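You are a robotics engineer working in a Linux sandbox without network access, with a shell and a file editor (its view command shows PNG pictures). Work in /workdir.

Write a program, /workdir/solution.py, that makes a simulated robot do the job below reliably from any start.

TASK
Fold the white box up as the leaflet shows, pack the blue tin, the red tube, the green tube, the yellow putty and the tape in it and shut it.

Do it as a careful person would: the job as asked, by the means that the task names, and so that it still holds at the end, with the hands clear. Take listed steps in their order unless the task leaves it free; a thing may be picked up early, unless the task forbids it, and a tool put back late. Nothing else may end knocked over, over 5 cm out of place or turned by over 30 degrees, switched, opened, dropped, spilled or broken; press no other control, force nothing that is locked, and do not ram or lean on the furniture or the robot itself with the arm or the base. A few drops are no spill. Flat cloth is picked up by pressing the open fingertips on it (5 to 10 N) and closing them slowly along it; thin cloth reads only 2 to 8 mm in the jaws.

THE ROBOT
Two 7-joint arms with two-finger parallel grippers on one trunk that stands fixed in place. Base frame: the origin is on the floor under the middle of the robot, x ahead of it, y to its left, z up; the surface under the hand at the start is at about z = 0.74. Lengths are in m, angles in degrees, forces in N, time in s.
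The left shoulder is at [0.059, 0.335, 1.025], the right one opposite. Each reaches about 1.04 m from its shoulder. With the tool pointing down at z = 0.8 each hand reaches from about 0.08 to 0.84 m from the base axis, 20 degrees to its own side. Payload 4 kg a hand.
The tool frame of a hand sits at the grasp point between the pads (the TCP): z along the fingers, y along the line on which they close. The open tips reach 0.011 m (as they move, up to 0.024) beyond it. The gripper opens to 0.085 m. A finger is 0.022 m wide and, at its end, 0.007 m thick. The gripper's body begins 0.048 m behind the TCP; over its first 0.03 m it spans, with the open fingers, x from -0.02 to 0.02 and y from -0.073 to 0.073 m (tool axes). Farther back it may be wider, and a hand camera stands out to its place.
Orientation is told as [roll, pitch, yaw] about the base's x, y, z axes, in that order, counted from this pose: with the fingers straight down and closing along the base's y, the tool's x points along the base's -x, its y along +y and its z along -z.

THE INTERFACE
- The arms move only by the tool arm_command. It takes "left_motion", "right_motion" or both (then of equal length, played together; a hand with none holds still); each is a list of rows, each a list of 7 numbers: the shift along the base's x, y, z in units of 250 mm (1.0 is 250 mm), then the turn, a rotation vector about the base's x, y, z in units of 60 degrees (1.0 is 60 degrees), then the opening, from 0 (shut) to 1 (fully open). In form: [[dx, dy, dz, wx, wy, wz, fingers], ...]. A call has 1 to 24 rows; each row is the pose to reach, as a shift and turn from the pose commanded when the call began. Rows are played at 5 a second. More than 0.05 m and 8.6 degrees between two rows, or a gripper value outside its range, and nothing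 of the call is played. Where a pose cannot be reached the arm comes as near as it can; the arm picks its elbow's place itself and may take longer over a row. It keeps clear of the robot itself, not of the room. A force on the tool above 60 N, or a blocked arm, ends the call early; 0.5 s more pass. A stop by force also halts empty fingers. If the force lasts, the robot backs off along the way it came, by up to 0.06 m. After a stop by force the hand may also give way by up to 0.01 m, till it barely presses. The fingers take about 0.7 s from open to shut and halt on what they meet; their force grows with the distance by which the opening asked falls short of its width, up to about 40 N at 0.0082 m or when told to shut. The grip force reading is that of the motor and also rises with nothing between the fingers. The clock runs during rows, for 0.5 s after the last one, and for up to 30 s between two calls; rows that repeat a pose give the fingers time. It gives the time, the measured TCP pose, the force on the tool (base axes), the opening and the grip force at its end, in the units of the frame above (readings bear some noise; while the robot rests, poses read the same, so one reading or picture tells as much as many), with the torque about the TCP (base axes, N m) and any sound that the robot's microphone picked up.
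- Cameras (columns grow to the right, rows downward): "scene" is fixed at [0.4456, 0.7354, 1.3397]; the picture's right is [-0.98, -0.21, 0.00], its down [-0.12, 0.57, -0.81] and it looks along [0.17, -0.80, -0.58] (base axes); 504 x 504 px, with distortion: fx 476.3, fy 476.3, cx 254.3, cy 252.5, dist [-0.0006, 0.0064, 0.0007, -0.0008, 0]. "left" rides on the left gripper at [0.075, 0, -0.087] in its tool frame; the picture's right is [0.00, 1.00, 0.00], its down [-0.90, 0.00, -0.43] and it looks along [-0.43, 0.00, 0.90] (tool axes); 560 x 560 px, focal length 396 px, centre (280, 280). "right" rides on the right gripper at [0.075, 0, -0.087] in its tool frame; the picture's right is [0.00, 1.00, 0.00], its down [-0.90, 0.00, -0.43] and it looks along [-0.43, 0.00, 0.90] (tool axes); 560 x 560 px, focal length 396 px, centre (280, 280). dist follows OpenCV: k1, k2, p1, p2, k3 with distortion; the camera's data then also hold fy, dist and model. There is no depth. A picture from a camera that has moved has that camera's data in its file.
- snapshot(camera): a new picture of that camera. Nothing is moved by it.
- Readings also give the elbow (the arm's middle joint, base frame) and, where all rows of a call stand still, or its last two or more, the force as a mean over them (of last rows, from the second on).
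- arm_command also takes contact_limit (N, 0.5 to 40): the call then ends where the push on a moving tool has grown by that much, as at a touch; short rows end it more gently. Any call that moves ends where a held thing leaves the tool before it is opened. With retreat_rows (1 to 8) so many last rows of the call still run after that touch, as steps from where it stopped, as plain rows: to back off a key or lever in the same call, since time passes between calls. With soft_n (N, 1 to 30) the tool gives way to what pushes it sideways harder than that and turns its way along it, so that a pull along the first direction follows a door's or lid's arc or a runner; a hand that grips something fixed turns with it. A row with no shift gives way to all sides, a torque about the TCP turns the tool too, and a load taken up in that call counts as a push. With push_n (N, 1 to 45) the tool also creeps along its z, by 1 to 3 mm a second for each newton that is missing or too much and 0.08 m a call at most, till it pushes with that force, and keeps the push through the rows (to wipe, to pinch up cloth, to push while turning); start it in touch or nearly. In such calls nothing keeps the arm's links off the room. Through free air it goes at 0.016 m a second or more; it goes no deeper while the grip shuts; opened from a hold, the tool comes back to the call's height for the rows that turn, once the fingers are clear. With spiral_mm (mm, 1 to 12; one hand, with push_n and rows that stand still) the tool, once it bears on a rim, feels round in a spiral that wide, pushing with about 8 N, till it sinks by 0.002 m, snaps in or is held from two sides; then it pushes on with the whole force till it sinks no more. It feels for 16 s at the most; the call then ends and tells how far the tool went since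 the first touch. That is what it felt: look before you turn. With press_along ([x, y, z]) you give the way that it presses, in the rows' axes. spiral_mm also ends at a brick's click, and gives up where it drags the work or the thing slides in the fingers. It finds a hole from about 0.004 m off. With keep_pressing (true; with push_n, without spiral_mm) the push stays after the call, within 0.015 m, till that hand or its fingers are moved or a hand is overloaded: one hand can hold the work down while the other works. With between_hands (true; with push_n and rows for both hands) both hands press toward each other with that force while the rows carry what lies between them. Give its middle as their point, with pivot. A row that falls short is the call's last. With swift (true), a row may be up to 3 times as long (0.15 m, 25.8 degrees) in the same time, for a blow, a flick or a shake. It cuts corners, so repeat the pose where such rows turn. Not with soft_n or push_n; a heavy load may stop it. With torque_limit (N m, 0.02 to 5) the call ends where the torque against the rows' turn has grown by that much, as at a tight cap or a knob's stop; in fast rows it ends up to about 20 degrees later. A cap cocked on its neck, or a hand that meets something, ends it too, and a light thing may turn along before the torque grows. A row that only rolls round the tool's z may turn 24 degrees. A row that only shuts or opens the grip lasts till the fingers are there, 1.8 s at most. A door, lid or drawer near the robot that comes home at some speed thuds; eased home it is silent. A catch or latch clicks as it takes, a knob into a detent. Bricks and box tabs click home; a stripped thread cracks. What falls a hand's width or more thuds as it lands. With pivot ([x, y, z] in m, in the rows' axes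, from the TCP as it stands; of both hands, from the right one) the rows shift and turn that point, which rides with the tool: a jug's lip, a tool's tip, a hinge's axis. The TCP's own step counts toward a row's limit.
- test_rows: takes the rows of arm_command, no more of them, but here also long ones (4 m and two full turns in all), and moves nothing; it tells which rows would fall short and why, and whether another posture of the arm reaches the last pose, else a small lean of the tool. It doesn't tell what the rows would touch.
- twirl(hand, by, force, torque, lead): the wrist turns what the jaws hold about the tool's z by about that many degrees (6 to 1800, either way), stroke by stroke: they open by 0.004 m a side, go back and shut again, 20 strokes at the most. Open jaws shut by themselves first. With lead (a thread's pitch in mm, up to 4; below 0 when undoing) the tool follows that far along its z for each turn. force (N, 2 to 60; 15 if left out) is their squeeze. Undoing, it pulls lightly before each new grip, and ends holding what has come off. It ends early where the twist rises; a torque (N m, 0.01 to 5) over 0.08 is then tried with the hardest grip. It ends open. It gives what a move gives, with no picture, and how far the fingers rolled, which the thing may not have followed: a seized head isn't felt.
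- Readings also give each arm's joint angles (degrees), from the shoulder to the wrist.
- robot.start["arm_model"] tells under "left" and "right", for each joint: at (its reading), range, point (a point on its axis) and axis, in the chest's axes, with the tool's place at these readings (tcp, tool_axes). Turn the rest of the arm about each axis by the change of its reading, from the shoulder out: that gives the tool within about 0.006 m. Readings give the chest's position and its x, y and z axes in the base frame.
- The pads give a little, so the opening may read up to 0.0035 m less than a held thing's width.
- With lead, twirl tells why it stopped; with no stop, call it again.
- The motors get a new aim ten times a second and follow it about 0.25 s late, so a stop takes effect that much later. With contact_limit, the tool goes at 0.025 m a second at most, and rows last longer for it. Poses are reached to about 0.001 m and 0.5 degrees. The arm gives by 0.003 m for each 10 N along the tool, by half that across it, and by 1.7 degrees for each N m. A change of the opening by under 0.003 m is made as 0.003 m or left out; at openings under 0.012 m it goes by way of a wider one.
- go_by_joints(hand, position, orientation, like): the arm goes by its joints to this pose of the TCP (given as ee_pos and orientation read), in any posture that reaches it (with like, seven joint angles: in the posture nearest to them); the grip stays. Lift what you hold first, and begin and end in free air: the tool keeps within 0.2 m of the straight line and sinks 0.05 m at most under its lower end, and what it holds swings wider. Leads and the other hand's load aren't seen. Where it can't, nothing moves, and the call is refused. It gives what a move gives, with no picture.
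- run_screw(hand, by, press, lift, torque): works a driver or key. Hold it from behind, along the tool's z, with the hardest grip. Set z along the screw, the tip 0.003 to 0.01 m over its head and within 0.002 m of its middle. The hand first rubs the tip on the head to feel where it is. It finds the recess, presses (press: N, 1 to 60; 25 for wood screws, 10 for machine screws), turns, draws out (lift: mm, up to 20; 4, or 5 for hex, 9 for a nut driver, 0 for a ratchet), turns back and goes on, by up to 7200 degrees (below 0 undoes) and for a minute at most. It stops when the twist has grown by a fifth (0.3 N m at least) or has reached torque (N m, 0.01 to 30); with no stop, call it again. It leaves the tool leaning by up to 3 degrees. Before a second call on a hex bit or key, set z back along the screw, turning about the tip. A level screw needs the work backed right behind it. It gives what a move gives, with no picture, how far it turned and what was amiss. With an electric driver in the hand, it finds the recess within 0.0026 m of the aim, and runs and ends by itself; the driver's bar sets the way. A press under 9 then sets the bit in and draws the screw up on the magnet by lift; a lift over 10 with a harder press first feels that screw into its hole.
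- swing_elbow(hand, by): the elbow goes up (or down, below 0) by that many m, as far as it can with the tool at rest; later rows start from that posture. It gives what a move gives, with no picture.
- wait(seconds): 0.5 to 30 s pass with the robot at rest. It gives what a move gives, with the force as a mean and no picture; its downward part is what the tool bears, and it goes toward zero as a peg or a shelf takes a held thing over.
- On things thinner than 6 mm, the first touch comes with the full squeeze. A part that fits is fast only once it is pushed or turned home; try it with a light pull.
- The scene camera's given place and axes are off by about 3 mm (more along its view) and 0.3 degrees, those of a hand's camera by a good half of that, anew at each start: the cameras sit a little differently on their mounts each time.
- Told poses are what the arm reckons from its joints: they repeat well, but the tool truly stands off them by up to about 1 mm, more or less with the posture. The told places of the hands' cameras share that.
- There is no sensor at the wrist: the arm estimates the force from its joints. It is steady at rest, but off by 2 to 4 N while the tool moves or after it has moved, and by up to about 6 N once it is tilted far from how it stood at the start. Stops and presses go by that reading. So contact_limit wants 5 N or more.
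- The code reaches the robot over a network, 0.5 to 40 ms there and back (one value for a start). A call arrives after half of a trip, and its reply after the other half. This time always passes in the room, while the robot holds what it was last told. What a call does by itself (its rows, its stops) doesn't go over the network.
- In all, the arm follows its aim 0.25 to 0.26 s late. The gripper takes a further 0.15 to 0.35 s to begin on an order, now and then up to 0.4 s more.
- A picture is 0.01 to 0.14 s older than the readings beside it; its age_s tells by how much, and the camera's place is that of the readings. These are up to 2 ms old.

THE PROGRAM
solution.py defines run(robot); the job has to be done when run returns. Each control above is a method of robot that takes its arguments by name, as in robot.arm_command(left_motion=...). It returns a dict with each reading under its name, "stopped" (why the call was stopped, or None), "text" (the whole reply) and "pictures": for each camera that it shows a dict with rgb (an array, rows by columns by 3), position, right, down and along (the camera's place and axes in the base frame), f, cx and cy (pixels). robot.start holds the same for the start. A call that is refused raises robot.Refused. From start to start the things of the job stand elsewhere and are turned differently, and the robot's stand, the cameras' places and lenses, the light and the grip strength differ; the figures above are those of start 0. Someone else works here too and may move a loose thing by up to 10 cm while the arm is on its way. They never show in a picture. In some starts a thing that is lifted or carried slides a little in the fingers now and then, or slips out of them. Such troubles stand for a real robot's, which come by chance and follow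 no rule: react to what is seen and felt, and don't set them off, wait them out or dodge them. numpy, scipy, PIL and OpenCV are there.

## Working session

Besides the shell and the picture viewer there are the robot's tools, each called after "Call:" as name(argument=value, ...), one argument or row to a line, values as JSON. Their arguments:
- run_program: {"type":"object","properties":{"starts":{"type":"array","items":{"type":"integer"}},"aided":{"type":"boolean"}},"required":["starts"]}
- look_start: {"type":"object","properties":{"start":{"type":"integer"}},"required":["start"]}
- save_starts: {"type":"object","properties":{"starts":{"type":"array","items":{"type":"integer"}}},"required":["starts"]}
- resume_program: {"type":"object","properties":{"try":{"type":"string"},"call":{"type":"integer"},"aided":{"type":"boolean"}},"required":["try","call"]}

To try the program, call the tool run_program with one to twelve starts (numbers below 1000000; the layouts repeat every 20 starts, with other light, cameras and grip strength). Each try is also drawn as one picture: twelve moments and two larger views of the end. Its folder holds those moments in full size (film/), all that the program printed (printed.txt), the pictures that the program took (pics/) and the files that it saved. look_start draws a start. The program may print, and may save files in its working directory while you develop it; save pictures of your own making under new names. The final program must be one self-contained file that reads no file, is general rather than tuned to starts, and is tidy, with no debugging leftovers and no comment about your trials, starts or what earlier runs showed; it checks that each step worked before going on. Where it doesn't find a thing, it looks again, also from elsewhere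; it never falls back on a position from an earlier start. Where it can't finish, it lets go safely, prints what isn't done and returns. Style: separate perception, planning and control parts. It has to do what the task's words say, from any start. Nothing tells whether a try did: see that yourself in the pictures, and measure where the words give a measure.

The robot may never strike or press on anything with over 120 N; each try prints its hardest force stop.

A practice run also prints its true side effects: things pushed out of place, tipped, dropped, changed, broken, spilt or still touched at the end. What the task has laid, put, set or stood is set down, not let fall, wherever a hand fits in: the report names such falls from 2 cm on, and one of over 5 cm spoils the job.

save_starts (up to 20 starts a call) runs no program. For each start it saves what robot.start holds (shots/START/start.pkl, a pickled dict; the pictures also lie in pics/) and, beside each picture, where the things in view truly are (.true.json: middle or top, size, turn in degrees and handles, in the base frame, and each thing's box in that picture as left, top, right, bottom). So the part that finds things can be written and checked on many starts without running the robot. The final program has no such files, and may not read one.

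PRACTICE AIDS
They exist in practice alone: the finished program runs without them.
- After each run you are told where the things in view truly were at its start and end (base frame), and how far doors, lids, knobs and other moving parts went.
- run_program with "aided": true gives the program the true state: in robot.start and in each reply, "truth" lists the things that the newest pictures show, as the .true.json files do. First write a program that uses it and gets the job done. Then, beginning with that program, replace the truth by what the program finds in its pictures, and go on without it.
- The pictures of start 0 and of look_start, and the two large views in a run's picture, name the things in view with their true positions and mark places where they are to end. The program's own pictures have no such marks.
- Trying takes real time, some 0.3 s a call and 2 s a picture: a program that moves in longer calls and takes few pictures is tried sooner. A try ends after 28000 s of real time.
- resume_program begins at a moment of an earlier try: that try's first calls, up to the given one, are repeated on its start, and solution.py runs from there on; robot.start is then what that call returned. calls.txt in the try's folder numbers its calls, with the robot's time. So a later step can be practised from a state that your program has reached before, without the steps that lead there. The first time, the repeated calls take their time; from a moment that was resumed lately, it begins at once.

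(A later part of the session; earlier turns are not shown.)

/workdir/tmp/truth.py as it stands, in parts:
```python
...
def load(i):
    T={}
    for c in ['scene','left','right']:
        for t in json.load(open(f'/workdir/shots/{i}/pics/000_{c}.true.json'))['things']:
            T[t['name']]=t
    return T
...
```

Call:
run_program(
  starts=[9],
  aided=true,
)

```text
start 9: the program ran to its end; ended at 11 s after 13 calls; force stops 0; side effects: none; picture: runs/002_start9/film.png
truly, at the start (base frame, m): white box middle [0.435, 0.039, 0.741], turned -179.0 degrees; blue tin middle [0.528, 0.34, 0.749], turned 142.0 degrees; white box inside top [0.435, 0.037, 0.742], turned -179.0 degrees; red tube middle [0.368, 0.287, 0.748], turned 13.0 degrees; green tube middle [0.438, -0.324, 0.748], turned 13.0 degrees; yellow putty middle [0.602, -0.139, 0.748], turned 39.0 degrees; tape middle [0.603, -0.275, 0.749], turned 103.0 degrees; white box left lid wing middle [0.535, -0.158, 0.741], turned to 0.0 degrees (shut 90.0, open 0.0); white box lid middle [0.439, -0.157, 0.741], turned to 0.0 degrees (shut 90.0, open 0.0); white box lid flap middle [0.441, -0.248, 0.741], turned to 0.0 degrees (shut 90.0, open 0.0); white box left back ear middle [0.542, -0.059, 0.741], turned to 0.0 degrees (shut 90.0, open 0.0); white box inner wall middle [0.432, 0.192, 0.741], turned to -0.0 degrees (shut 90.0, open 0.0); white box back wall middle [0.437, -0.061, 0.741], turned to -0.0 degrees (shut 90.0, open 0.0); white box left front ear middle [0.539, 0.142, 0.741], turned to -0.0 degrees (shut 90.0, open 0.0); white box wall top middle [0.433, 0.166, 0.741], turned to -0.0 degrees (shut 90.0, open 0.0); white box front wall middle [0.433, 0.139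, 0.741], turned to -0.0 degrees (shut 90.0, open 0.0)
truly, at the end (base frame, m): white box middle [0.435, 0.039, 0.741], turned -179.0 degrees; blue tin middle [0.528, 0.34, 0.749], turned 142.0 degrees; white box inside top [0.435, 0.037, 0.742], turned -179.0 degrees; red tube middle [0.368, 0.287, 0.748], turned 13.0 degrees; green tube middle [0.438, -0.324, 0.748], turned 13.0 degrees; yellow putty middle [0.602, -0.139, 0.748], turned 39.0 degrees; tape middle [0.603, -0.275, 0.749], turned 103.0 degrees; white box left back ear middle [0.542, -0.059, 0.741], turned to 0.0 degrees (shut 90.0, open 0.0); white box left side middle [0.541, 0.041, 0.741], turned to -0.0 degrees (shut 90.0, open 0.0); white box back wall middle [0.437, -0.061, 0.741], turned to -0.0 degrees (shut 90.0, open 0.0); frame thumb nut middle [0.556, 0.48, 0.746], turned -90.0 degrees; frame thumb nut middle [0.502, 0.48, 0.746], turned -90.0 degrees; frame thumb nut middle [0.61, 0.48, 0.746], turned -90.0 degrees; box leaflet middle [0.769, 0.047, 0.873], turned -93.0 degrees; white box left lid wing middle [0.535, -0.158, 0.741], turned to 0.0 degrees (shut 90.0, open 0.0); frame thumb nut middle [0.448, 0.48, 0.746], turned -90.0 degrees
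truly, parts that move: white box left lid wing turns from 90 (shut) to 0 (open) degrees: 0 at the start, 0 to 0 on the way, 0 at the end; white box lid turns from 90 (shut) to 0 (open) degrees: 0 at the start, 0 to 0 on the way, 0 at the end; white box lid flap turns from 90 (shut) to 0 (open) degrees: 0 at the start, 0 to 0 on the way, 0 at the end; white box left back ear turns from 90 (shut) to 0 (open) degrees: 0 at the start, 0 to 0 on the way, 0 at the end; white box inner wall turns from 90 (shut) to 0 (open) degrees: -0 at the start, -0 to -0 on the way, -0 at the end; white box back wall turns from 90 (shut) to 0 (open) degrees: -0 at the start, -0 to -0 on the way, -0 at the end; white box left front ear turns from 90 (shut) to 0 (open) degrees: -0 at the start, -0 to -0 on the way, -0 at the end; white box wall top turns from 90 (shut) to 0 (open) degrees: -0 at the start, -0 to -0 on the way, -0 at the end
right_joint angles', 'right_elbow', "right joints allow a turn about the tool's z of", 'chest position', 'chest axes', 'truth', 'pictures'] []
clock: 8.7
left_ee_pos: [0.5501, 0.3493, 1.05]
left_orientation: [0.0, -0.1, -0.1]
left_contact_force: [-0.4, -0.2, 0.1]
left_torque: [0.09, 0.0, 0.17]
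left_width: 0.0853
left_grasp_force: 0.1
left_joint angles: [-17.7, 27.5, -25.8, 72.6, 11.8, 82.4, 173.0]
left_elbow: [0.2412, 0.394, 1.399]
right_ee_pos: [0.5502, -0.0, 1.0005]
right_orientation: [0.0, -0.3, 0.1]
right_contact_force: [2.4, 0.5, -1.3]
right_torque: [-0.04, 0.4, -0.03]
right_width: 0.0853
right_grasp_force: 0.1
right_joint angles: [18.0, 46.4, -40.6, 53.6, 28.4, 87.9, 130.5]
right_elbow: [0.3491, -0.243, 1.3179]
right joints allow a turn about the tool's z of: [340.0, -50.0]
chest position: [-0.0, 0.0002, 1.0248]
chest axes: [[1.0, 0.0, 0.0], [0.0, 1.0, 0.0], [0.0, 0.0, 1.0]]
['stopped', 'text', 'clock', 'left_ee_pos', 'left_orientation', 'left_contact_force', 'left_torque', 'left_width', 'left_grasp_force', 'left_joint angles', 'left_elbow', 'right_ee_pos', 'right_orientation', 'right_contact_force', 'right_torque', 'right_width', 'right_grasp_force', 'right_joint angles', 'right_elbow', "right joints allow a turn about the tool's z of", 'chest position', 'chest axes', 'truth', 'pictures'] []
clock: 10.8
left_ee_pos: [0.5501, 0.3493, 1.0499]
left_orientation: [0.0, -0.1, -0.1]
left_contact_force: [0.2, -0.9, -0.9]
left_torque: [0.11, 0.12, 0.11]
left_width: 0.0853
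left_grasp_force: 0.1
left_joint angles: [-17.7, 27.5, -25.8, 72.6, 11.8, 82.4, 173.0]
left_elbow: [0.2412, 0.394, 1.399]
right_ee_pos: [0.5203, -0.0207, 1.0514]
right_orientation: [0.6, 19.4, 0.1]
right_contact_force: [1.3, 0.6, -2.1]
right_torque: [0.05, 0.33, -0.08]
right_width: 0.0853
right_grasp_force: 0.1
right_joint angles: [26.4, 52.7, -9.6, 26.3, -3.8, 117.5, 145.4]
right_elbow: [0.362, -0.1862, 1.2808]
right joints allow a turn about the tool's z of: [0.0, 0.0]
chest position: [-0.0, 0.0002, 1.0248]
chest axes: [[1.0, 0.0, 0.0], [0.0, 1.0, 0.0], [0.0, 0.0, 1.0]]
['stopped', 'text', 'clock', 'left_ee_pos', 'left_orientation', 'left_contact_force', 'left_torque', 'left_width', 'left_grasp_force', 'left_joint angles', 'left_elbow', 'right_ee_pos', 'right_orientation', 'right_contact_force', 'right_torque', 'right_width', 'right_grasp_force', 'right_joint angles', 'right_elbow', "right joints allow a turn about the tool's z of", 'chest position', 'chest axes', 'truth', 'pictures'] []
```

```bash
cd /workdir; ls -R runs/002_start9; cat runs/002_start9/calls.txt; head -80 runs/002_start9/printed.txt | cut -c1-400
```

```text
runs/002_start9:
calls.txt
film
film.png
pics
printed.txt
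solution.py

runs/002_start9/film:
00_0s.png
01_0s.png
02_6s.png
03_6s.png
04_6s.png
05_6s.png
06_11s.png
07_11s.png
08_11s.png
09_11s.png
10_11s.png
11_11s.png

runs/002_start9/pics:
000_left.json
000_left.png
000_right.json
000_right.png
000_scene.json
000_scene.png
003_right.json
003_right.png
005_right.json
005_right.png
008_right.json
008_right.png
010_right.json
010_right.png
013_right.json
013_right.png
014_scene.json
014_scene.png
1 2.1 s arm_command
2 3.6 s arm_command
3 3.6 s snapshot
4 4.8 s arm_command
5 4.8 s snapshot
6 5.9 s arm_command
7 5.9 s snapshot
8 7.0 s arm_command
9 7.0 s snapshot
10 8.7 s arm_command
11 10.8 s arm_command
12 10.8 s snapshot
13 10.8 s snapshot
clock: 2.1
left_ee_pos: [0.5505, 0.3496, 1.0504]
left_orientation: [0.0, -0.1, -0.1]
left_contact_force: [0.5, 0.6, 0.3]
left_torque: [-0.04, 0.04, 0.07]
left_width: 0.0853
left_grasp_force: 0.0
left_joint angles: [-17.7, 27.5, -25.8, 72.5, 11.8, 82.4, 173.1]
left_elbow: [0.2412, 0.394, 1.399]
right_ee_pos: [0.5095, -0.1895, 1.0242]
right_orientation: [0.0, 0.0, 0.0]
right_contact_force: [0.4, 0.8, 0.3]
right_torque: [-0.15, 0.05, 0.04]
right_width: 0.0853
right_grasp_force: 0.0
right_joint angles: [-12.9, 31.7, -51.2, 79.7, 24.6, 80.1, 141.8]
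right_elbow: [0.2699, -0.3861, 1.385]
left joints allow a turn about the tool's z of: [40.0, -360.0]
chest position: [-0.0, 0.0002, 1.0248]
chest axes: [[1.0, 0.0, 0.0], [0.0, 1.0, 0.0], [0.0, 0.0, 1.0]]
['stopped', 'text', 'clock', 'left_ee_pos', 'left_orientation', 'left_contact_force', 'left_torque', 'left_width', 'left_grasp_force', 'left_joint angles', 'left_elbow', 'right_ee_pos', 'right_orientation', 'right_contact_force', 'right_torque', 'right_width', 'right_grasp_force', 'right_joint angles', 'right_elbow', "left joints allow a turn about the tool's z of", 'chest position', 'chest axes',
clock: 3.6
left_ee_pos: [0.5504, 0.3493, 1.0499]
left_orientation: [0.0, -0.1, -0.1]
left_contact_force: [0.0, -0.8, -0.6]
left_torque: [0.25, -0.13, -0.02]
left_width: 0.0853
left_grasp_force: 0.0
left_joint angles: [-17.7, 27.6, -25.8, 72.5, 11.8, 82.4, 173.0]
left_elbow: [0.2412, 0.394, 1.399]
right_ee_pos: [0.6204, -0.0804, 0.9998]
right_orientation: [0.1, -39.7, -0.3]
right_contact_force: [-1.2, -1.5, -1.9]
right_torque: [0.18, -0.41, 0.09]
right_width: 0.0853
right_grasp_force: 0.0
right_joint angles: [17.3, 27.1, -24.8, 97.1, 60.1, 39.2, 100.7]
right_elbow: [0.242, -0.2791, 1.401]
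right joints allow a turn about the tool's z of: [360.0, -80.0]
chest position: [-0.0, 0.0002, 1.0248]
chest axes: [[1.0, 0.0, 0.0], [0.0, 1.0, 0.0], [0.0, 0.0, 1.0]]
['stopped', 'text', 'clock', 'left_ee_pos', 'left_orientation', 'left_contact_force', 'left_torque', 'left_width', 'left_grasp_force', 'left_joint angles', 'left_elbow', 'right_ee_pos', 'right_orientation', 'right_contact_force', 'right_torque', 'right_width', 'right_grasp_force', 'right_joint angles', 'right_elbow', "right joints allow a turn about the tool's z of", 'chest position', 'chest axes'
taken dict_keys(['stopped', 'text', 'taken', 'truth', 'pictures'])
clock: 4.8
left_ee_pos: [0.5501, 0.3495, 1.0501]
left_orientation: [0.0, -0.1, -0.1]
left_contact_force: [-0.1, -1.4, -0.2]
left_torque: [0.37, -0.07, 0.06]
left_width: 0.0853
left_grasp_force: 0.0
left_joint angles: [-17.7, 27.5, -25.8, 72.6, 11.8, 82.4, 173.0]
left_elbow: [0.2412, 0.394, 1.399]
right_ee_pos: [0.7008, -0.1201, 0.9407]
right_orientation: [0.2, -39.8, -0.3]
right_contact_force: [-0.4, -0.7, -1.1]
right_torque: [0.13, -0.27, -0.05]
right_width: 0.0853
right_grasp_force: 0.1
right_joint angles: [12.3, 36.9, -20.5, 92.0, 65.8, 30.7, 102.4]
right_elbow: [0.3061, -0.282, 1.3631]
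right joints allow a turn about the tool's z of: [360.0, -80.0]
chest position: [-0.0, 0.0002, 1.0248]
chest axes: [[1.0, 0.0, 0.0], [0.0, 1.0, 0.0], [0.0, 0.0, 1.0]]
['stopped', 'text', 'clock', 'left_ee_pos', 'left_orientation', 'left_contact_force', 'left_torque', 'left_width', 'left_grasp_force', 'left_joint angles', 'left_elbow', 'right_ee_pos', 'right_orientation', 'right_contact_force', 'right_torque', 'right_width', 'right_grasp_force', 'right_joint angles', 'right_elbow', "right joints allow a turn about the tool's z of", 'chest position', 'chest axes'
clock: 5.9
left_ee_pos: [0.5502, 0.3495, 1.0499]
left_orientation: [0.0, -0.1, -0.1]
left_contact_force: [-0.9, -0.8, 0.1]
left_torque: [0.16, -0.17, -0.01]
left_width: 0.0853
left_grasp_force: 0.0
left_joint angles: [-17.7, 27.5, -25.8, 72.6, 11.8, 82.4, 173.0]
left_elbow: [0.2412, 0.394, 1.399]
right_ee_pos: [0.7002, 0.0, 0.9401]
right_orientation: [0.0, -39.8, -0.3]
right_contact_force: [-0.4, -1.1, -2.5]
right_torque: [0.22, -0.34, 0.12]
right_width: 0.0853
right_grasp_force: 0.2
right_joint angles: [25.0, 44.1, -21.5, 77.9, 62.8, 42.7, 100.9]
```

View /workdir/runs/002_start9/film.png

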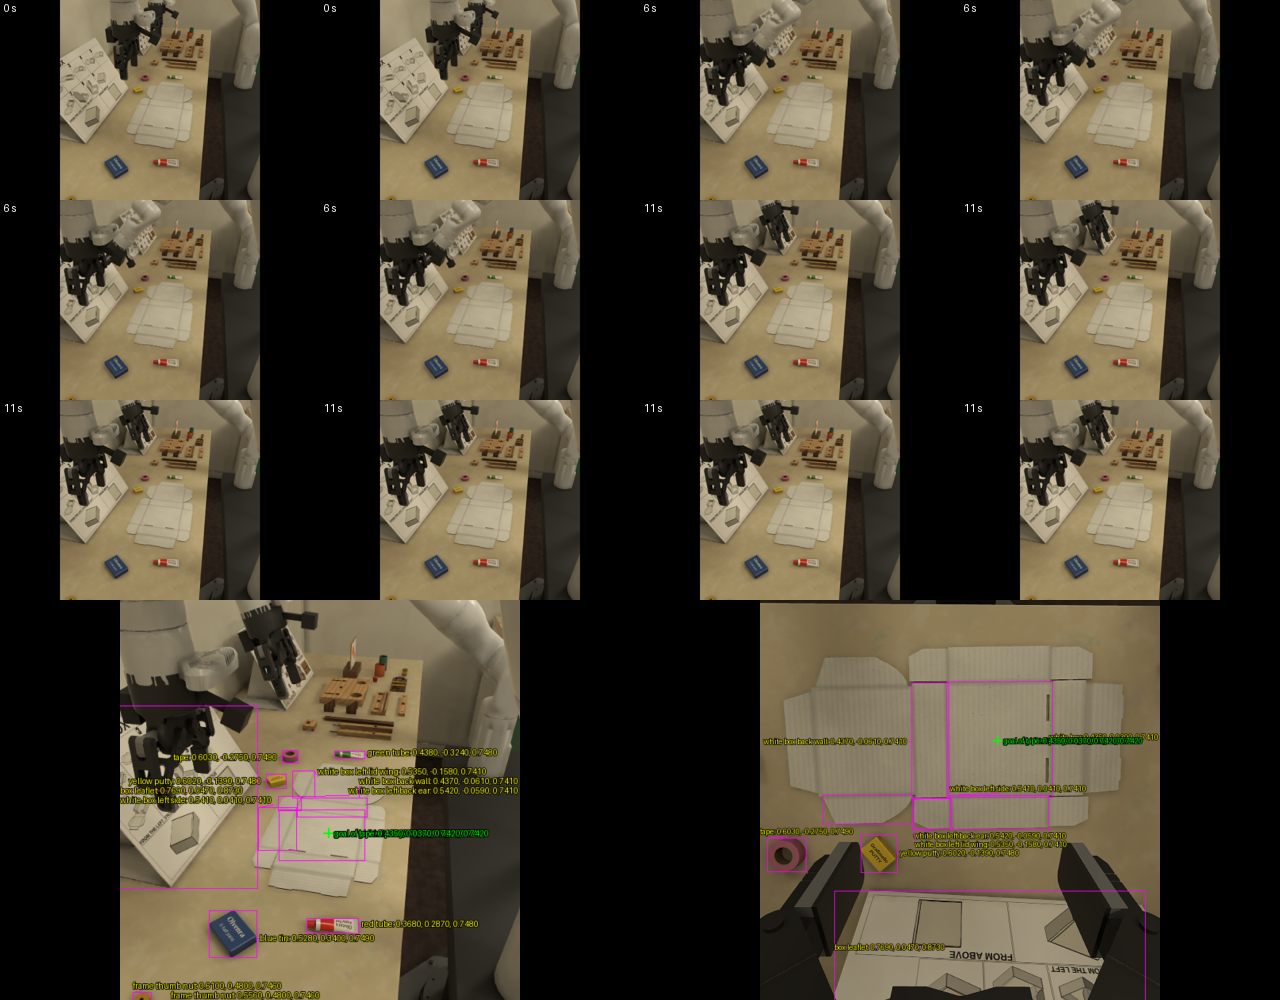

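```bash
cd /workdir; python3 -c "
from PIL import Image
W=Image.new('RGB',(1680,1680))
for i,n in enumerate(['003','005','008','010']):
    W.paste(Image.open(f'runs/002_start9/pics/{n}_right.png').rotate(180).resize((840,840),Image.LANCZOS),((i%2)*840,(i//2)*840))
W.save('tmp/leaf.png')
Image.open('runs/002_start9/pics/013_right.png').resize((1400,1400),Image.LANCZOS).save('tmp/blank.png')
"
```

```text
(no output)
```

View /workdir/tmp/leaf.png

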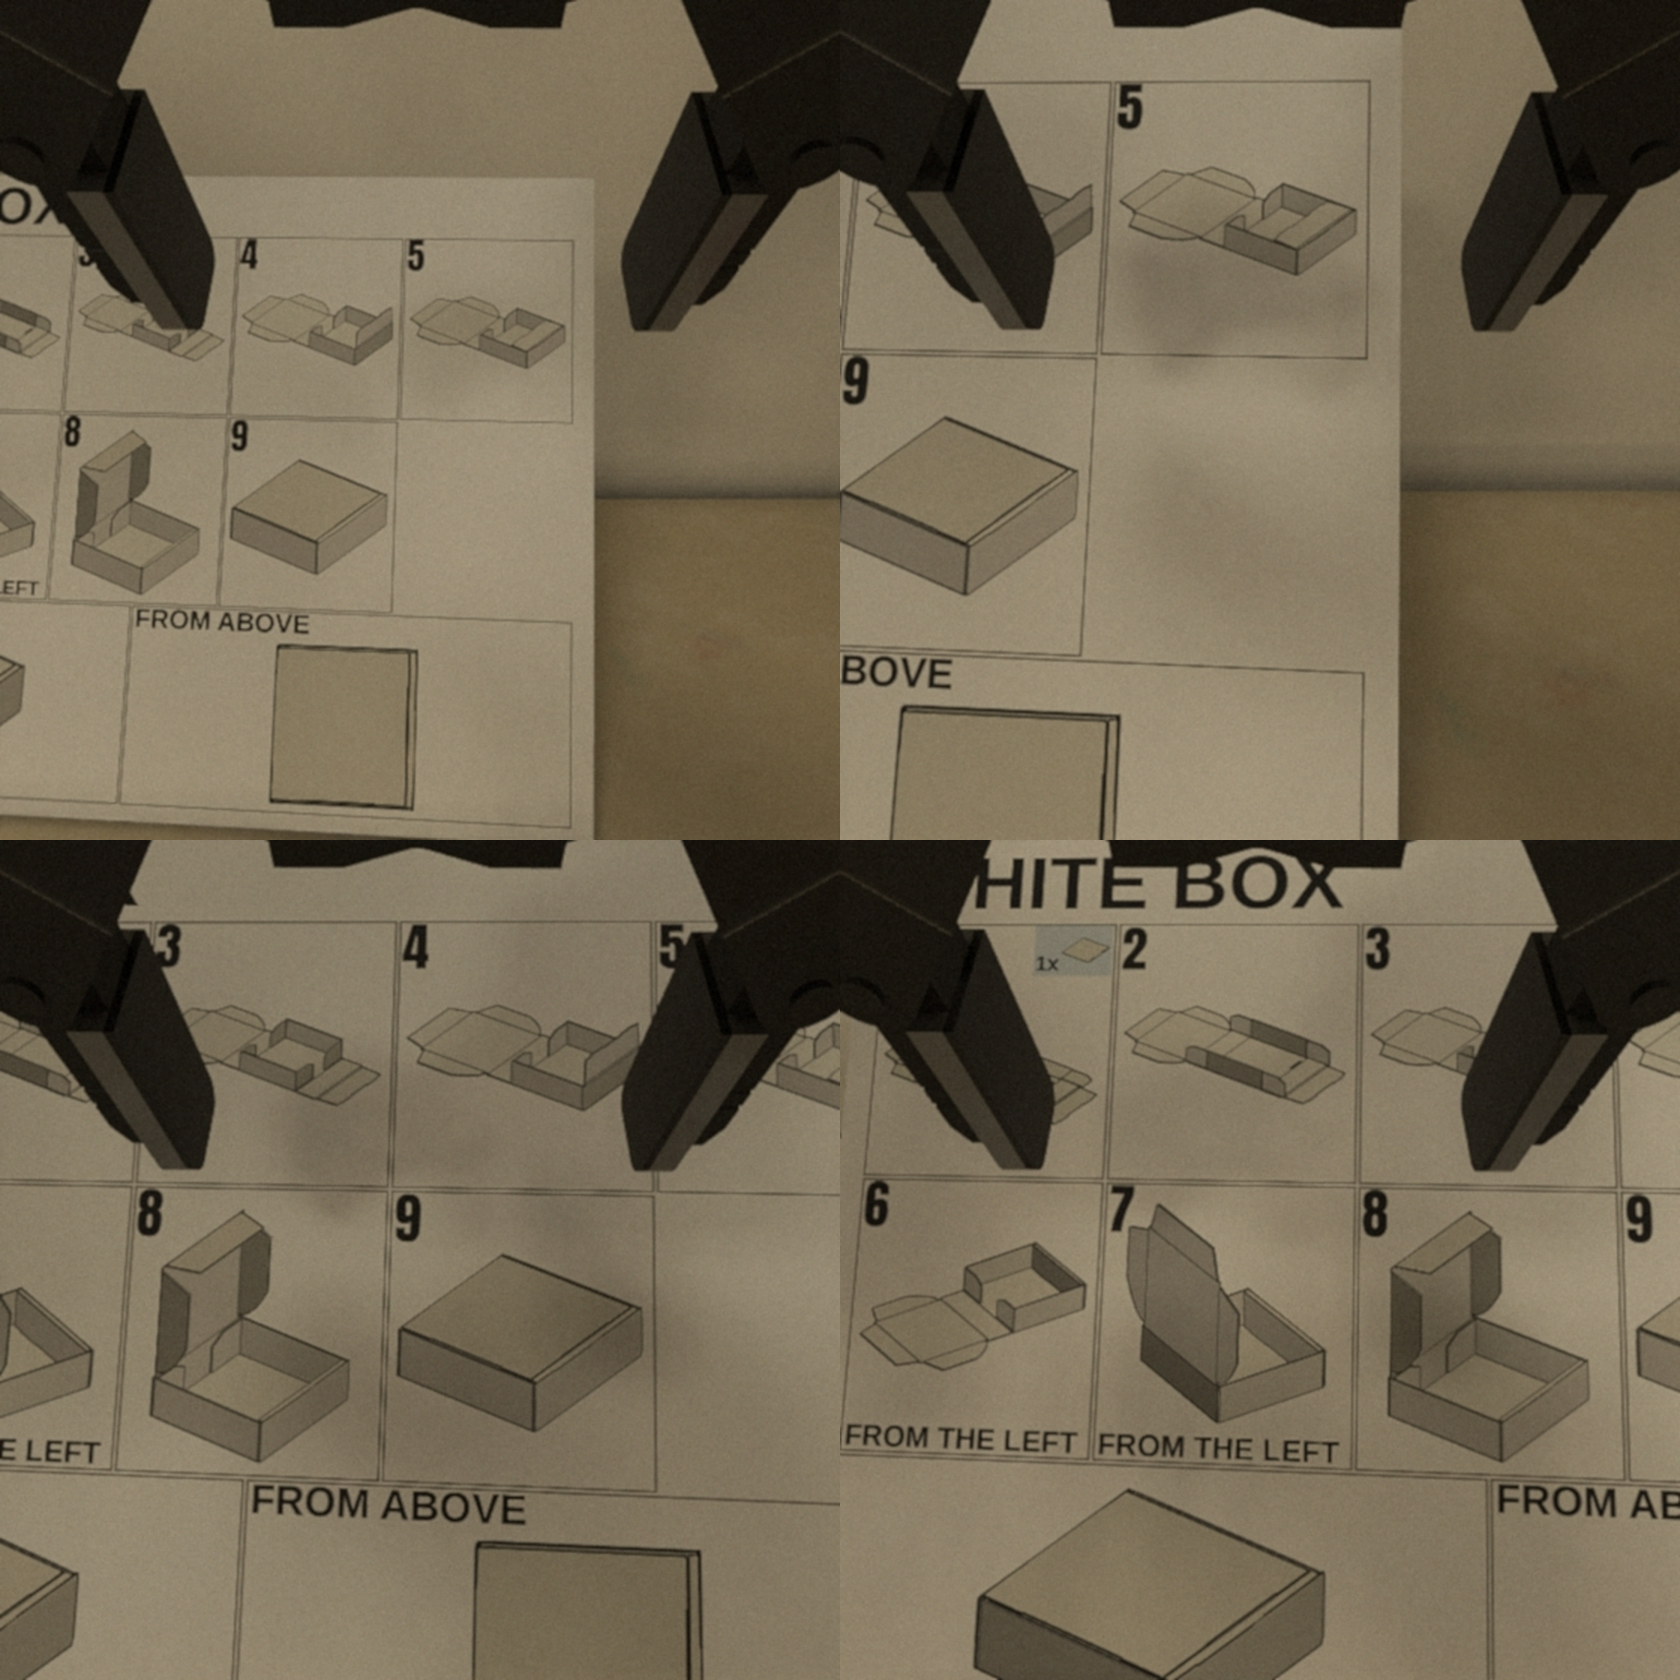

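View /workdir/tmp/blank.png

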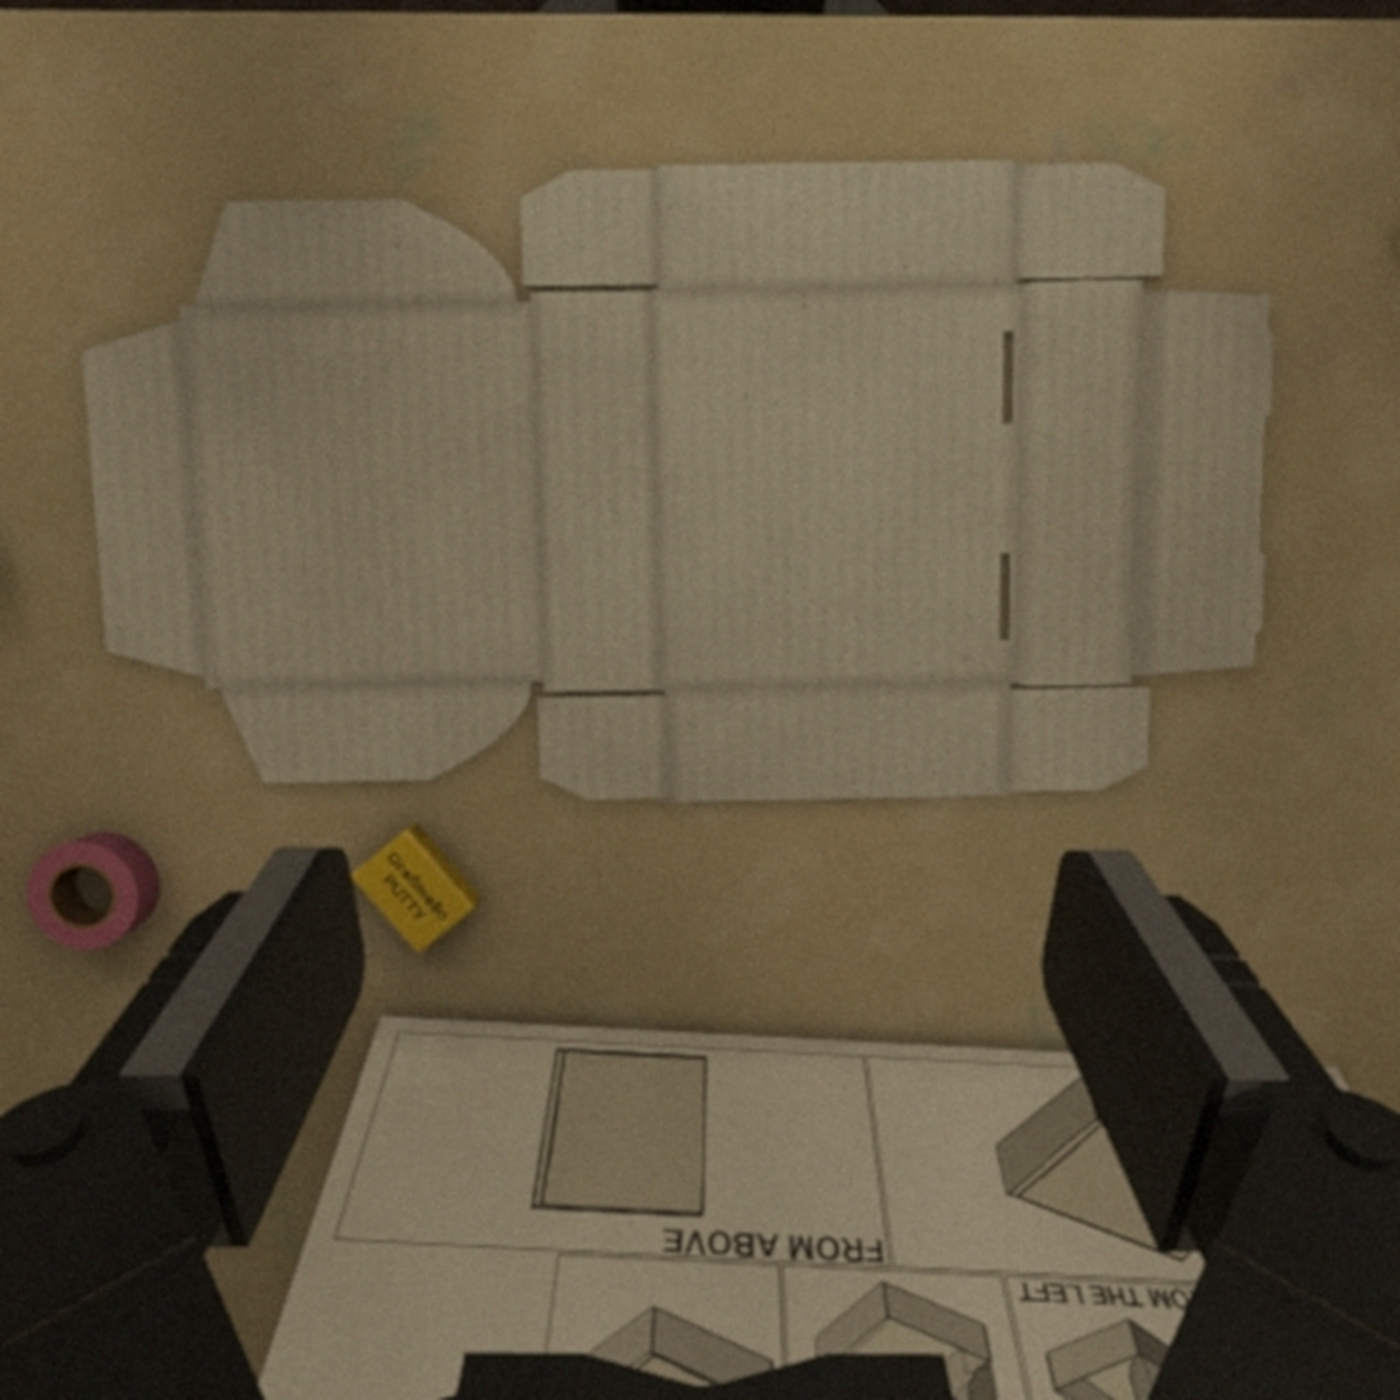

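```bash
cd /workdir; cat > tmp/rect.py <<'E'
import json, numpy as np, cv2
def loadpic(path):
    d=json.load(open(path+'.json')); d['rgb']=cv2.cvtColor(cv2.imread(path+'.png'),cv2.COLOR_BGR2RGB); return d
def project(c,P):
    Q=P-np.array(c['position']); z=Q@np.array(c['along']); x=Q@np.array(c['right'])/z; y=Q@np.array(c['down'])/z
    if 'dist' in c:
        k1,k2,p1,p2,k3=c['dist']; r2=x*x+y*y; k=1+k1*r2+k2*r2*r2+k3*r2**3
        x,y=x*k+2*p1*x*y+p2*(r2+2*x*x), y*k+p1*(r2+2*y*y)+2*p2*x*y
    return np.stack([c['f']*x+c['cx'],c.get('fy',c['f'])*y+c['cy']],-1)
if __name__=='__main__':
    c=loadpic('runs/002_start9/pics/013_right')
    a=np.radians(-178.9); R=np.array([[np.cos(a),-np.sin(a),0],[np.sin(a),np.cos(a),0],[0,0,1]])
    s=3.5
    v,u=np.meshgrid(np.arange(-190,320,1/s),np.arange(-145,145,1/s))
    P=np.stack([u/1000,v/1000,0*u],-1)@R.T+[0.435,0.039,0.7415]
    m=(project(c,P)-0.5).astype(np.float32)
    im=cv2.remap(c['rgb'],m[...,0],m[...,1],cv2.INTER_CUBIC)
    im=np.clip(im*1.6,0,255).astype(np.uint8)
    for y in range(-190,320,10):
        for x in range(-140,145,10):
            cv2.circle(im,(int((y+190)*s),int((x+145)*s)),2 if x%50==0 and y%50==0 else 1,(255,0,0) if x%50==0 or y%50==0 else (0,0,255),-1)
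    for y in range(-150,320,50): cv2.putText(im,str(y),(int((y+190)*s)-10,14),0,0.5,(255,255,255))
    for x in range(-100,145,50): cv2.putText(im,str(x),(0,int((x+145)*s)+4),0,0.5,(255,255,255))
    cv2.imwrite('tmp/rect.png',im[...,::-1])
E
python3 tmp/rect.py
```

```text
(no output)
```

View /workdir/tmp/rect.png

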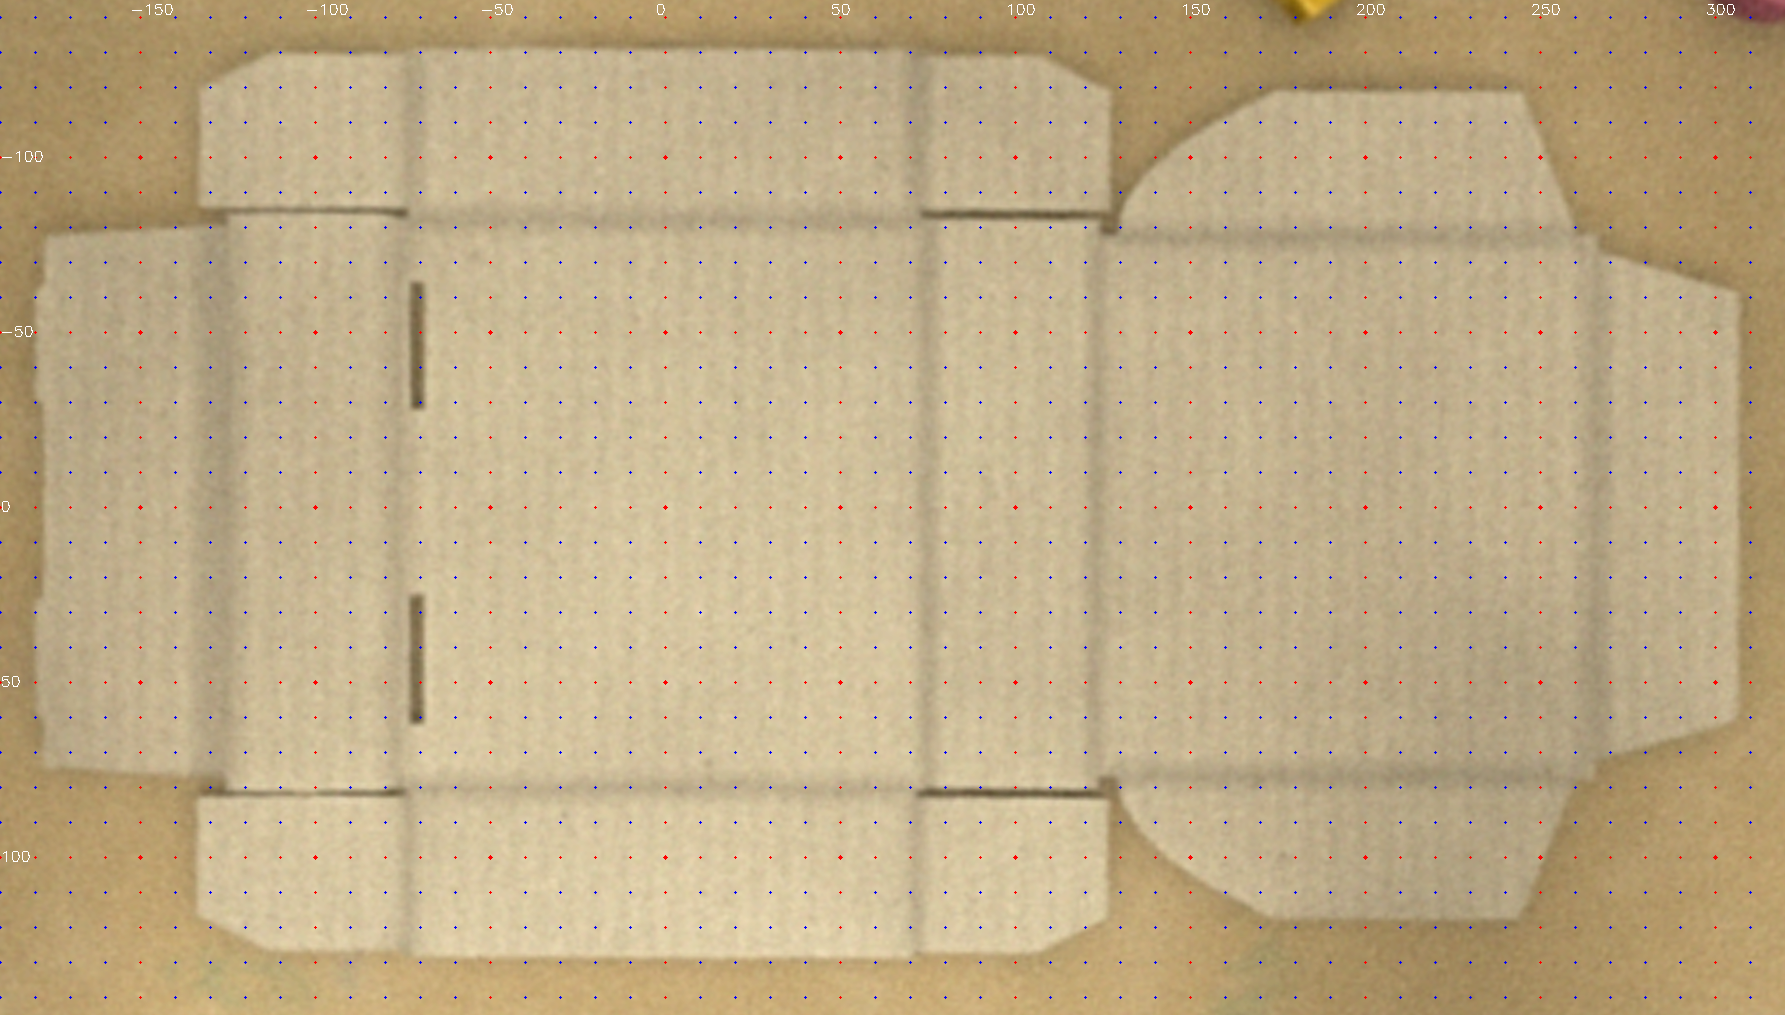

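```bash
mkdir -p /workdir/dev; cd /workdir; cat > dev/lib.py <<'E'
import numpy as np, cv2, time
from scipy.spatial.transform import Rotation as Rot
np.set_printoptions(precision=4, suppress=True, linewidth=200)
R0 = np.diag([-1.0, 1.0, -1.0])
HANDS = ('left', 'right')
def rpy(r, p, y): return Rot.from_euler('xyz', [r, p, y], degrees=True).as_matrix() @ R0
def rot(axis, deg):
    a = np.array(axis, float); return Rot.from_rotvec(a / np.linalg.norm(a) * deg, degrees=True).as_matrix()
def rz(d): return rot([0, 0, 1], d)
def unit(v): v = np.array(v, float); return v / np.linalg.norm(v)
def tool(z, x=None, y=None):
    z = unit(z)
    if x is not None:
        x = np.array(x, float); x = unit(x - z * (x @ z)); y = np.cross(z, x)
    else:
        y = np.array(y, float); y = unit(y - z * (y @ z)); x = np.cross(y, z)
    return np.column_stack([x, y, z])
class Bot:
    def __init__(s, robot):
        s.r = robot; s.last = robot.start
        s.p = {}; s.R = {}; s.g = {}
        for h in HANDS:
            s.sync(h); s.g[h] = float(np.clip(s.last[h + '_width'] / 0.085, 0, 1))
            if s.g[h] < 0.03: s.g[h] = 0.0
        s.truth = {}
        s.note(robot.start)
    def note(s, r):
        for t in r.get('truth', []) or []:
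            s.truth[t['name']] = t
    def sync(s, h):
        s.p[h] = np.array(s.last[h + '_ee_pos']); s.R[h] = rpy(*s.last[h + '_orientation'])
    def meas(s, h): return np.array(s.last[h + '_ee_pos'])
    def force(s, h): return np.array(s.last[h + '_contact_force'])
    def expand(s, h, wps, step, astep):
        p, R, g = s.p[h], s.R[h], s.g[h]; segs = []
        for w in wps:
            p1 = p if w[0] is None else np.array(w[0], float)
            R1 = R if len(w) < 2 or w[1] is None else w[1]
            g1 = g if len(w) < 3 or w[2] is None else w[2]
            v = Rot.from_matrix(R1 @ R.T).as_rotvec(degrees=True)
            n = int(max(1, np.ceil(np.linalg.norm(p1 - p) / step - 1e-6), np.ceil(np.linalg.norm(v) / astep - 1e-6)))
            segs.append((p, R, g, p1, v, g1, n)); p, R, g = p1, R1, g1
        return segs
    def go(s, step=0.04, astep=8.0, **kw):
        segs = {h: s.expand(h, kw.pop(h), step, astep) for h in HANDS if h in kw}
        poses = {h: [] for h in segs}
        for k in range(max(len(v) for v in segs.values())):
            n = max(v[k][6] for v in segs.values() if k < len(v))
            for h, v in segs.items():
                if k >= len(v): poses[h] += [poses[h][-1]] * n; continue
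                p, R, g, p1, w, g1, _ = v[k]
                for i in range(1, n + 1):
                    poses[h].append((p + (p1 - p) * i / n, Rot.from_rotvec(w * i / n, degrees=True).as_matrix() @ R, g + (g1 - g) * i / n))
        N = len(next(iter(poses.values()))); calls = int(np.ceil(N / 20)); per = int(np.ceil(N / calls))
        for a in range(0, N, per):
            args = {}
            for h in poses:
                args[h + '_motion'] = [[float(x) for x in (*((p - s.p[h]) / 0.25), *(Rot.from_matrix(R @ s.R[h].T).as_rotvec(degrees=True) / 60), g)] for p, R, g in poses[h][a:a + per]]
            s.last = s.r.arm_command(**args, **kw); s.note(s.last)
            for h in poses: s.p[h], s.R[h], s.g[h] = poses[h][a:a + per][-1]
            extra = [l for l in s.last['text'].split('\n') if not l.startswith(('clock', 'left_', 'right_', 'chest', 'left joints allow', 'right joints allow', 'truth'))]
            if extra: print('   !!', ' / '.join(extra)[:400])
            if s.last['stopped'] or 'push_n' in kw or 'soft_n' in kw:
                for h in poses: s.sync(h)
                if s.last['stopped']: return s.last['stopped']
    def snap(s, cam):
        r = s.r.snapshot(camera=cam); s.note(r); return r['pictures'][cam]
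    def show(s, tag=''):
        print(tag, 't=%.1f' % s.last['clock'], ' '.join('%s p=%s d=%s F=%s w=%.4f' % (h[0], s.meas(h), np.round((s.meas(h) - s.p[h]) * 1000, 1), s.force(h), s.last[h + '_width']) for h in HANDS))
    def angles(s, tag=''):
        print(tag, {n[10:]: t['now'] for n, t in s.truth.items() if 'now' in t and abs(t['now']) > 0.4}, 'box', s.truth['white box']['centre'], s.truth['white box']['yaw'], s.truth['white box']['tilt'])
class Box:
    def __init__(s, t):
        s.o = np.array([t['centre'][0], t['centre'][1], 0.74]); s.R = rz(t['yaw'])
    def P(s, x, y, z): return s.o + s.R @ np.array([x, y, z]) / 1000
    def V(s, x, y, z): return s.R @ np.array([x, y, z], float)
    def inv(s, p): return s.R.T @ (np.array(p) - s.o) * 1000
TIP = 0.024
def tip(p, R, g=0.0): return (np.array(p) - R[:, 2] * TIP, R, g)
E
cat > dev/e1.py <<'E'
def run(robot):
    b = Bot(robot); B = Box(b.truth['white box'])
    print(robot.start['truth'][0])
    RL = tool(B.V(0, 0.6, -1), x=B.V(0, -1, 0))
    RR = tool(B.V(0, -0.3, -1), y=B.V(-1, 0, 0))
    b.go(left=[tip(B.P(0, -30, 120), RL)], right=[tip(B.P(145, 30, 120), RR)])
    b.go(left=[tip(B.P(0, -30, 20), RL)], right=[tip(B.P(145, 30, 20), RR)]); b.show()
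    print(b.go(left=[tip(B.P(0, -30, -5), RL)], contact_limit=6, step=0.002)); b.show()
    print(B.inv(b.meas('left') + b.R['left'][:, 2] * TIP))
    print(b.go(right=[tip(B.P(145, 30, -5), RR)], contact_limit=6, step=0.002)); b.show()
    print(B.inv(b.meas('right') + b.R['right'][:, 2] * TIP))
    print(b.last['text'])
    print(b.last['truth'])
    b.snap('scene'); b.snap('left'); b.snap('right')
E
cat dev/lib.py dev/e1.py > solution.py
```

```text
(no output)
```

Call:
run_program(
  starts=[9],
  aided=true,
)

```text
start 9: the program ran to its end; ended at 12 s after 7 calls; force stops 0; side effects: none; picture: runs/003_start9/film.png
truly, at the start (base frame, m): white box middle [0.435, 0.039, 0.741], turned -179.0 degrees; blue tin middle [0.528, 0.34, 0.749], turned 142.0 degrees; white box inside top [0.435, 0.037, 0.742], turned -179.0 degrees; red tube middle [0.368, 0.287, 0.748], turned 13.0 degrees; green tube middle [0.438, -0.324, 0.748], turned 13.0 degrees; yellow putty middle [0.602, -0.139, 0.748], turned 39.0 degrees; tape middle [0.603, -0.275, 0.749], turned 103.0 degrees; white box left lid wing middle [0.535, -0.158, 0.741], turned to 0.0 degrees (shut 90.0, open 0.0); white box lid middle [0.439, -0.157, 0.741], turned to 0.0 degrees (shut 90.0, open 0.0); white box lid flap middle [0.441, -0.248, 0.741], turned to 0.0 degrees (shut 90.0, open 0.0); white box left back ear middle [0.542, -0.059, 0.741], turned to 0.0 degrees (shut 90.0, open 0.0); white box inner wall middle [0.432, 0.192, 0.741], turned to -0.0 degrees (shut 90.0, open 0.0); white box back wall middle [0.437, -0.061, 0.741], turned to -0.0 degrees (shut 90.0, open 0.0); white box left front ear middle [0.539, 0.142, 0.741], turned to -0.0 degrees (shut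 90.0, open 0.0); white box wall top middle [0.433, 0.166, 0.741], turned to -0.0 degrees (shut 90.0, open 0.0); white box front wall middle [0.433, 0.139, 0.741], turned to -0.0 degrees (shut 90.0, open 0.0)
truly, at the end (base frame, m): white box middle [0.435, 0.039, 0.741], turned -179.0 degrees; blue tin middle [0.528, 0.34, 0.749], turned 142.0 degrees; white box inside top [0.435, 0.037, 0.742], turned -179.0 degrees; red tube middle [0.368, 0.287, 0.748], turned 13.0 degrees; green tube middle [0.438, -0.324, 0.748], turned 13.0 degrees; yellow putty middle [0.602, -0.139, 0.748], turned 39.0 degrees; tape middle [0.603, -0.275, 0.749], turned 103.0 degrees; white box right side middle [0.33, 0.037, 0.741], turned to -0.0 degrees (shut 90.0, open 0.0); white box right back ear middle [0.332, -0.063, 0.741], turned to 0.0 degrees (shut 90.0, open 0.0); white box front wall middle [0.433, 0.139, 0.741], turned to -0.0 degrees (shut 90.0, open 0.0); white box wall top middle [0.433, 0.166, 0.741], turned to -0.0 degrees (shut 90.0, open 0.0); white box right front ear middle [0.328, 0.138, 0.741], turned to -0.0 degrees (shut 90.0, open 0.0); white box inner wall middle [0.432, 0.192, 0.741], turned to -0.0 degrees (shut 90.0, open 0.0); white box left side middle [0.541, 0.041, 0.741], turned to -0.0 degrees (shut 90.0, open 0.0); white box left front ear middle [0.539, 0.142, 0.741], turned to -0.0 degrees (shut 90.0, open 0.0); white box back wall middle [0.437, -0.061, 0.741], turned to -0.0 degrees (shut 90.0, open 0.0)
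truly, parts that move: white box left lid wing turns from 90 (shut) to 0 (open) degrees: 0 at the start, 0 to 0 on the way, 0 at the end; white box lid turns from 90 (shut) to 0 (open) degrees: 0 at the start, 0 to 0 on the way, 0 at the end; white box lid flap turns from 90 (shut) to 0 (open) degrees: 0 at the start, 0 to 0 on the way, 0 at the end; white box left back ear turns from 90 (shut) to 0 (open) degrees: 0 at the start, 0 to 0 on the way, 0 at the end; white box inner wall turns from 90 (shut) to 0 (open) degrees: -0 at the start, -0 to -0 on the way, -0 at the end; white box back wall turns from 90 (shut) to 0 (open) degrees: -0 at the start, -0 to -0 on the way, -0 at the end; white box left front ear turns from 90 (shut) to 0 (open) degrees: -0 at the start, -0 to -0 on the way, -0 at the end; white box wall top turns from 90 (shut) to 0 (open) degrees: -0 at the start, -0 to -0 on the way, -0 at the end
tilt': 0, 'foot_top_z': [0.74, 0.758]}, {'name': 'white box inside', 'top': [0.435, 0.037, 0.742], 'size': [0.136, 0.116], 'yaw': -179.0}, {'name': 'red tube', 'centre': [0.368, 0.287, 0.748], 'size': [0.088, 0.028, 0.02], 'yaw': 13.0, 'tilt': 10, 'foot_top_z': [0.733, 0.763]}, {'name': 'green tube', 'centre': [0.438, -0.324, 0.748], 'size': [0.088, 0.028, 0.02], 'yaw': 13.0, 'tilt': 10, 'foot_top_z': [0.733, 0.763]}, {'name': 'yellow putty', 'centre': [0.602, -0.139, 0.748], 'size': [0.044, 0.032, 0.017], 'yaw': 39.0, 'tilt': 0, 'foot_top_z': [0.74, 0.757]}, {'name': 'tape', 'centre': [0.603, -0.275, 0.749], 'size': [0.046, 0.046, 0.018], 'yaw': 103.0, 'tilt': 0, 'foot_top_z': [0.74, 0.758]}, {'name': 'white box right side', 'centre': [0.33, 0.037, 0.741], 'moves': 'turns', 'axis': [-0.02, 1.0, 0.0], 'pivot': [0.354, 0.037, 0.741], 'now': -0.0, 'shut_open':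 [90.0, 0.0]}, {'name': 'white box right back ear', 'centre': [0.332, -0.063, 0.741], 'handles': [[0.336, -0.083, 0.741]], 'moves': 'turns', 'axis': [-1.0, -0.02, 0.0], 'pivot': [0.33, -0.036, 0.741], 'now': 0.0, 'shut_open': [90.0, 0.0]}, {'name': 'white box front wall', 'centre': [0.433, 0.139, 0.741], 'moves': 'turns', 'axis': [1.0, 0.02, 0.0], 'pivot': [0.434, 0.114, 0.741], 'now': -0.0, 'shut_open': [90.0, 0.0]}, {'name': 'white box wall top', 'centre': [0.433, 0.166, 0.741], 'moves': 'turns', 'axis': [1.0, 0.02, 0.0], 'pivot': [0.433, 0.163, 0.741], 'now': -0.0, 'shut_open': [90.0, 0.0]}, {'name': 'white box right front ear', 'centre': [0.328, 0.138, 0.741], 'handles': [[0.332, 0.161, 0.741]], 'moves': 'turns', 'axis': [1.0, 0.02, 0.0], 'pivot': [0.328, 0.109, 0.741], 'now': -0.0, 'shut_open': [90.0, 0.0]}, {'name': 'white box inner wall', 'centre': [0.432, 0.192, 0.741], 'handles': [[0.432, 0.208, 0.741]], 'moves': 'turns', 'axis': [1.0, 0.02, 0.0], 'pivot': [0.433, 0.168, 0.741], 'now': -0.0, 'shut_open': [90.0, 0.0]}, {'name': 'white box left side', 'centre': [0.541, 0.041, 0.741], 'moves': 'turns', 'axis': [0.02, -1.0, 0.0], 'pivot': [0.516, 0.04, 0.741], 'now': -0.0, 'shut_open': [90.0, 0.0]}, {'name': 'white box left front ear', 'centre': [0.539, 0.142, 0.741], 'handles': [[0.528, 0.165, 0.741]], 'moves': 'turns', 'axis': [1.0, 0.02, 0.0], 'pivot': [0.54, 0.113, 0.741], 'now': -0.0, 'shut_open': [90.0, 0.0]}, {'name': 'white box back wall', 'centre': [0.437, -0.061, 0.741], 'moves': 'turns', 'axis': [-1.0, -0.02, 0.0], 'pivot': [0.437, -0.037, 0.741], 'now': -0.0, 'shut_open': [90.0, 0.0]}]
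```

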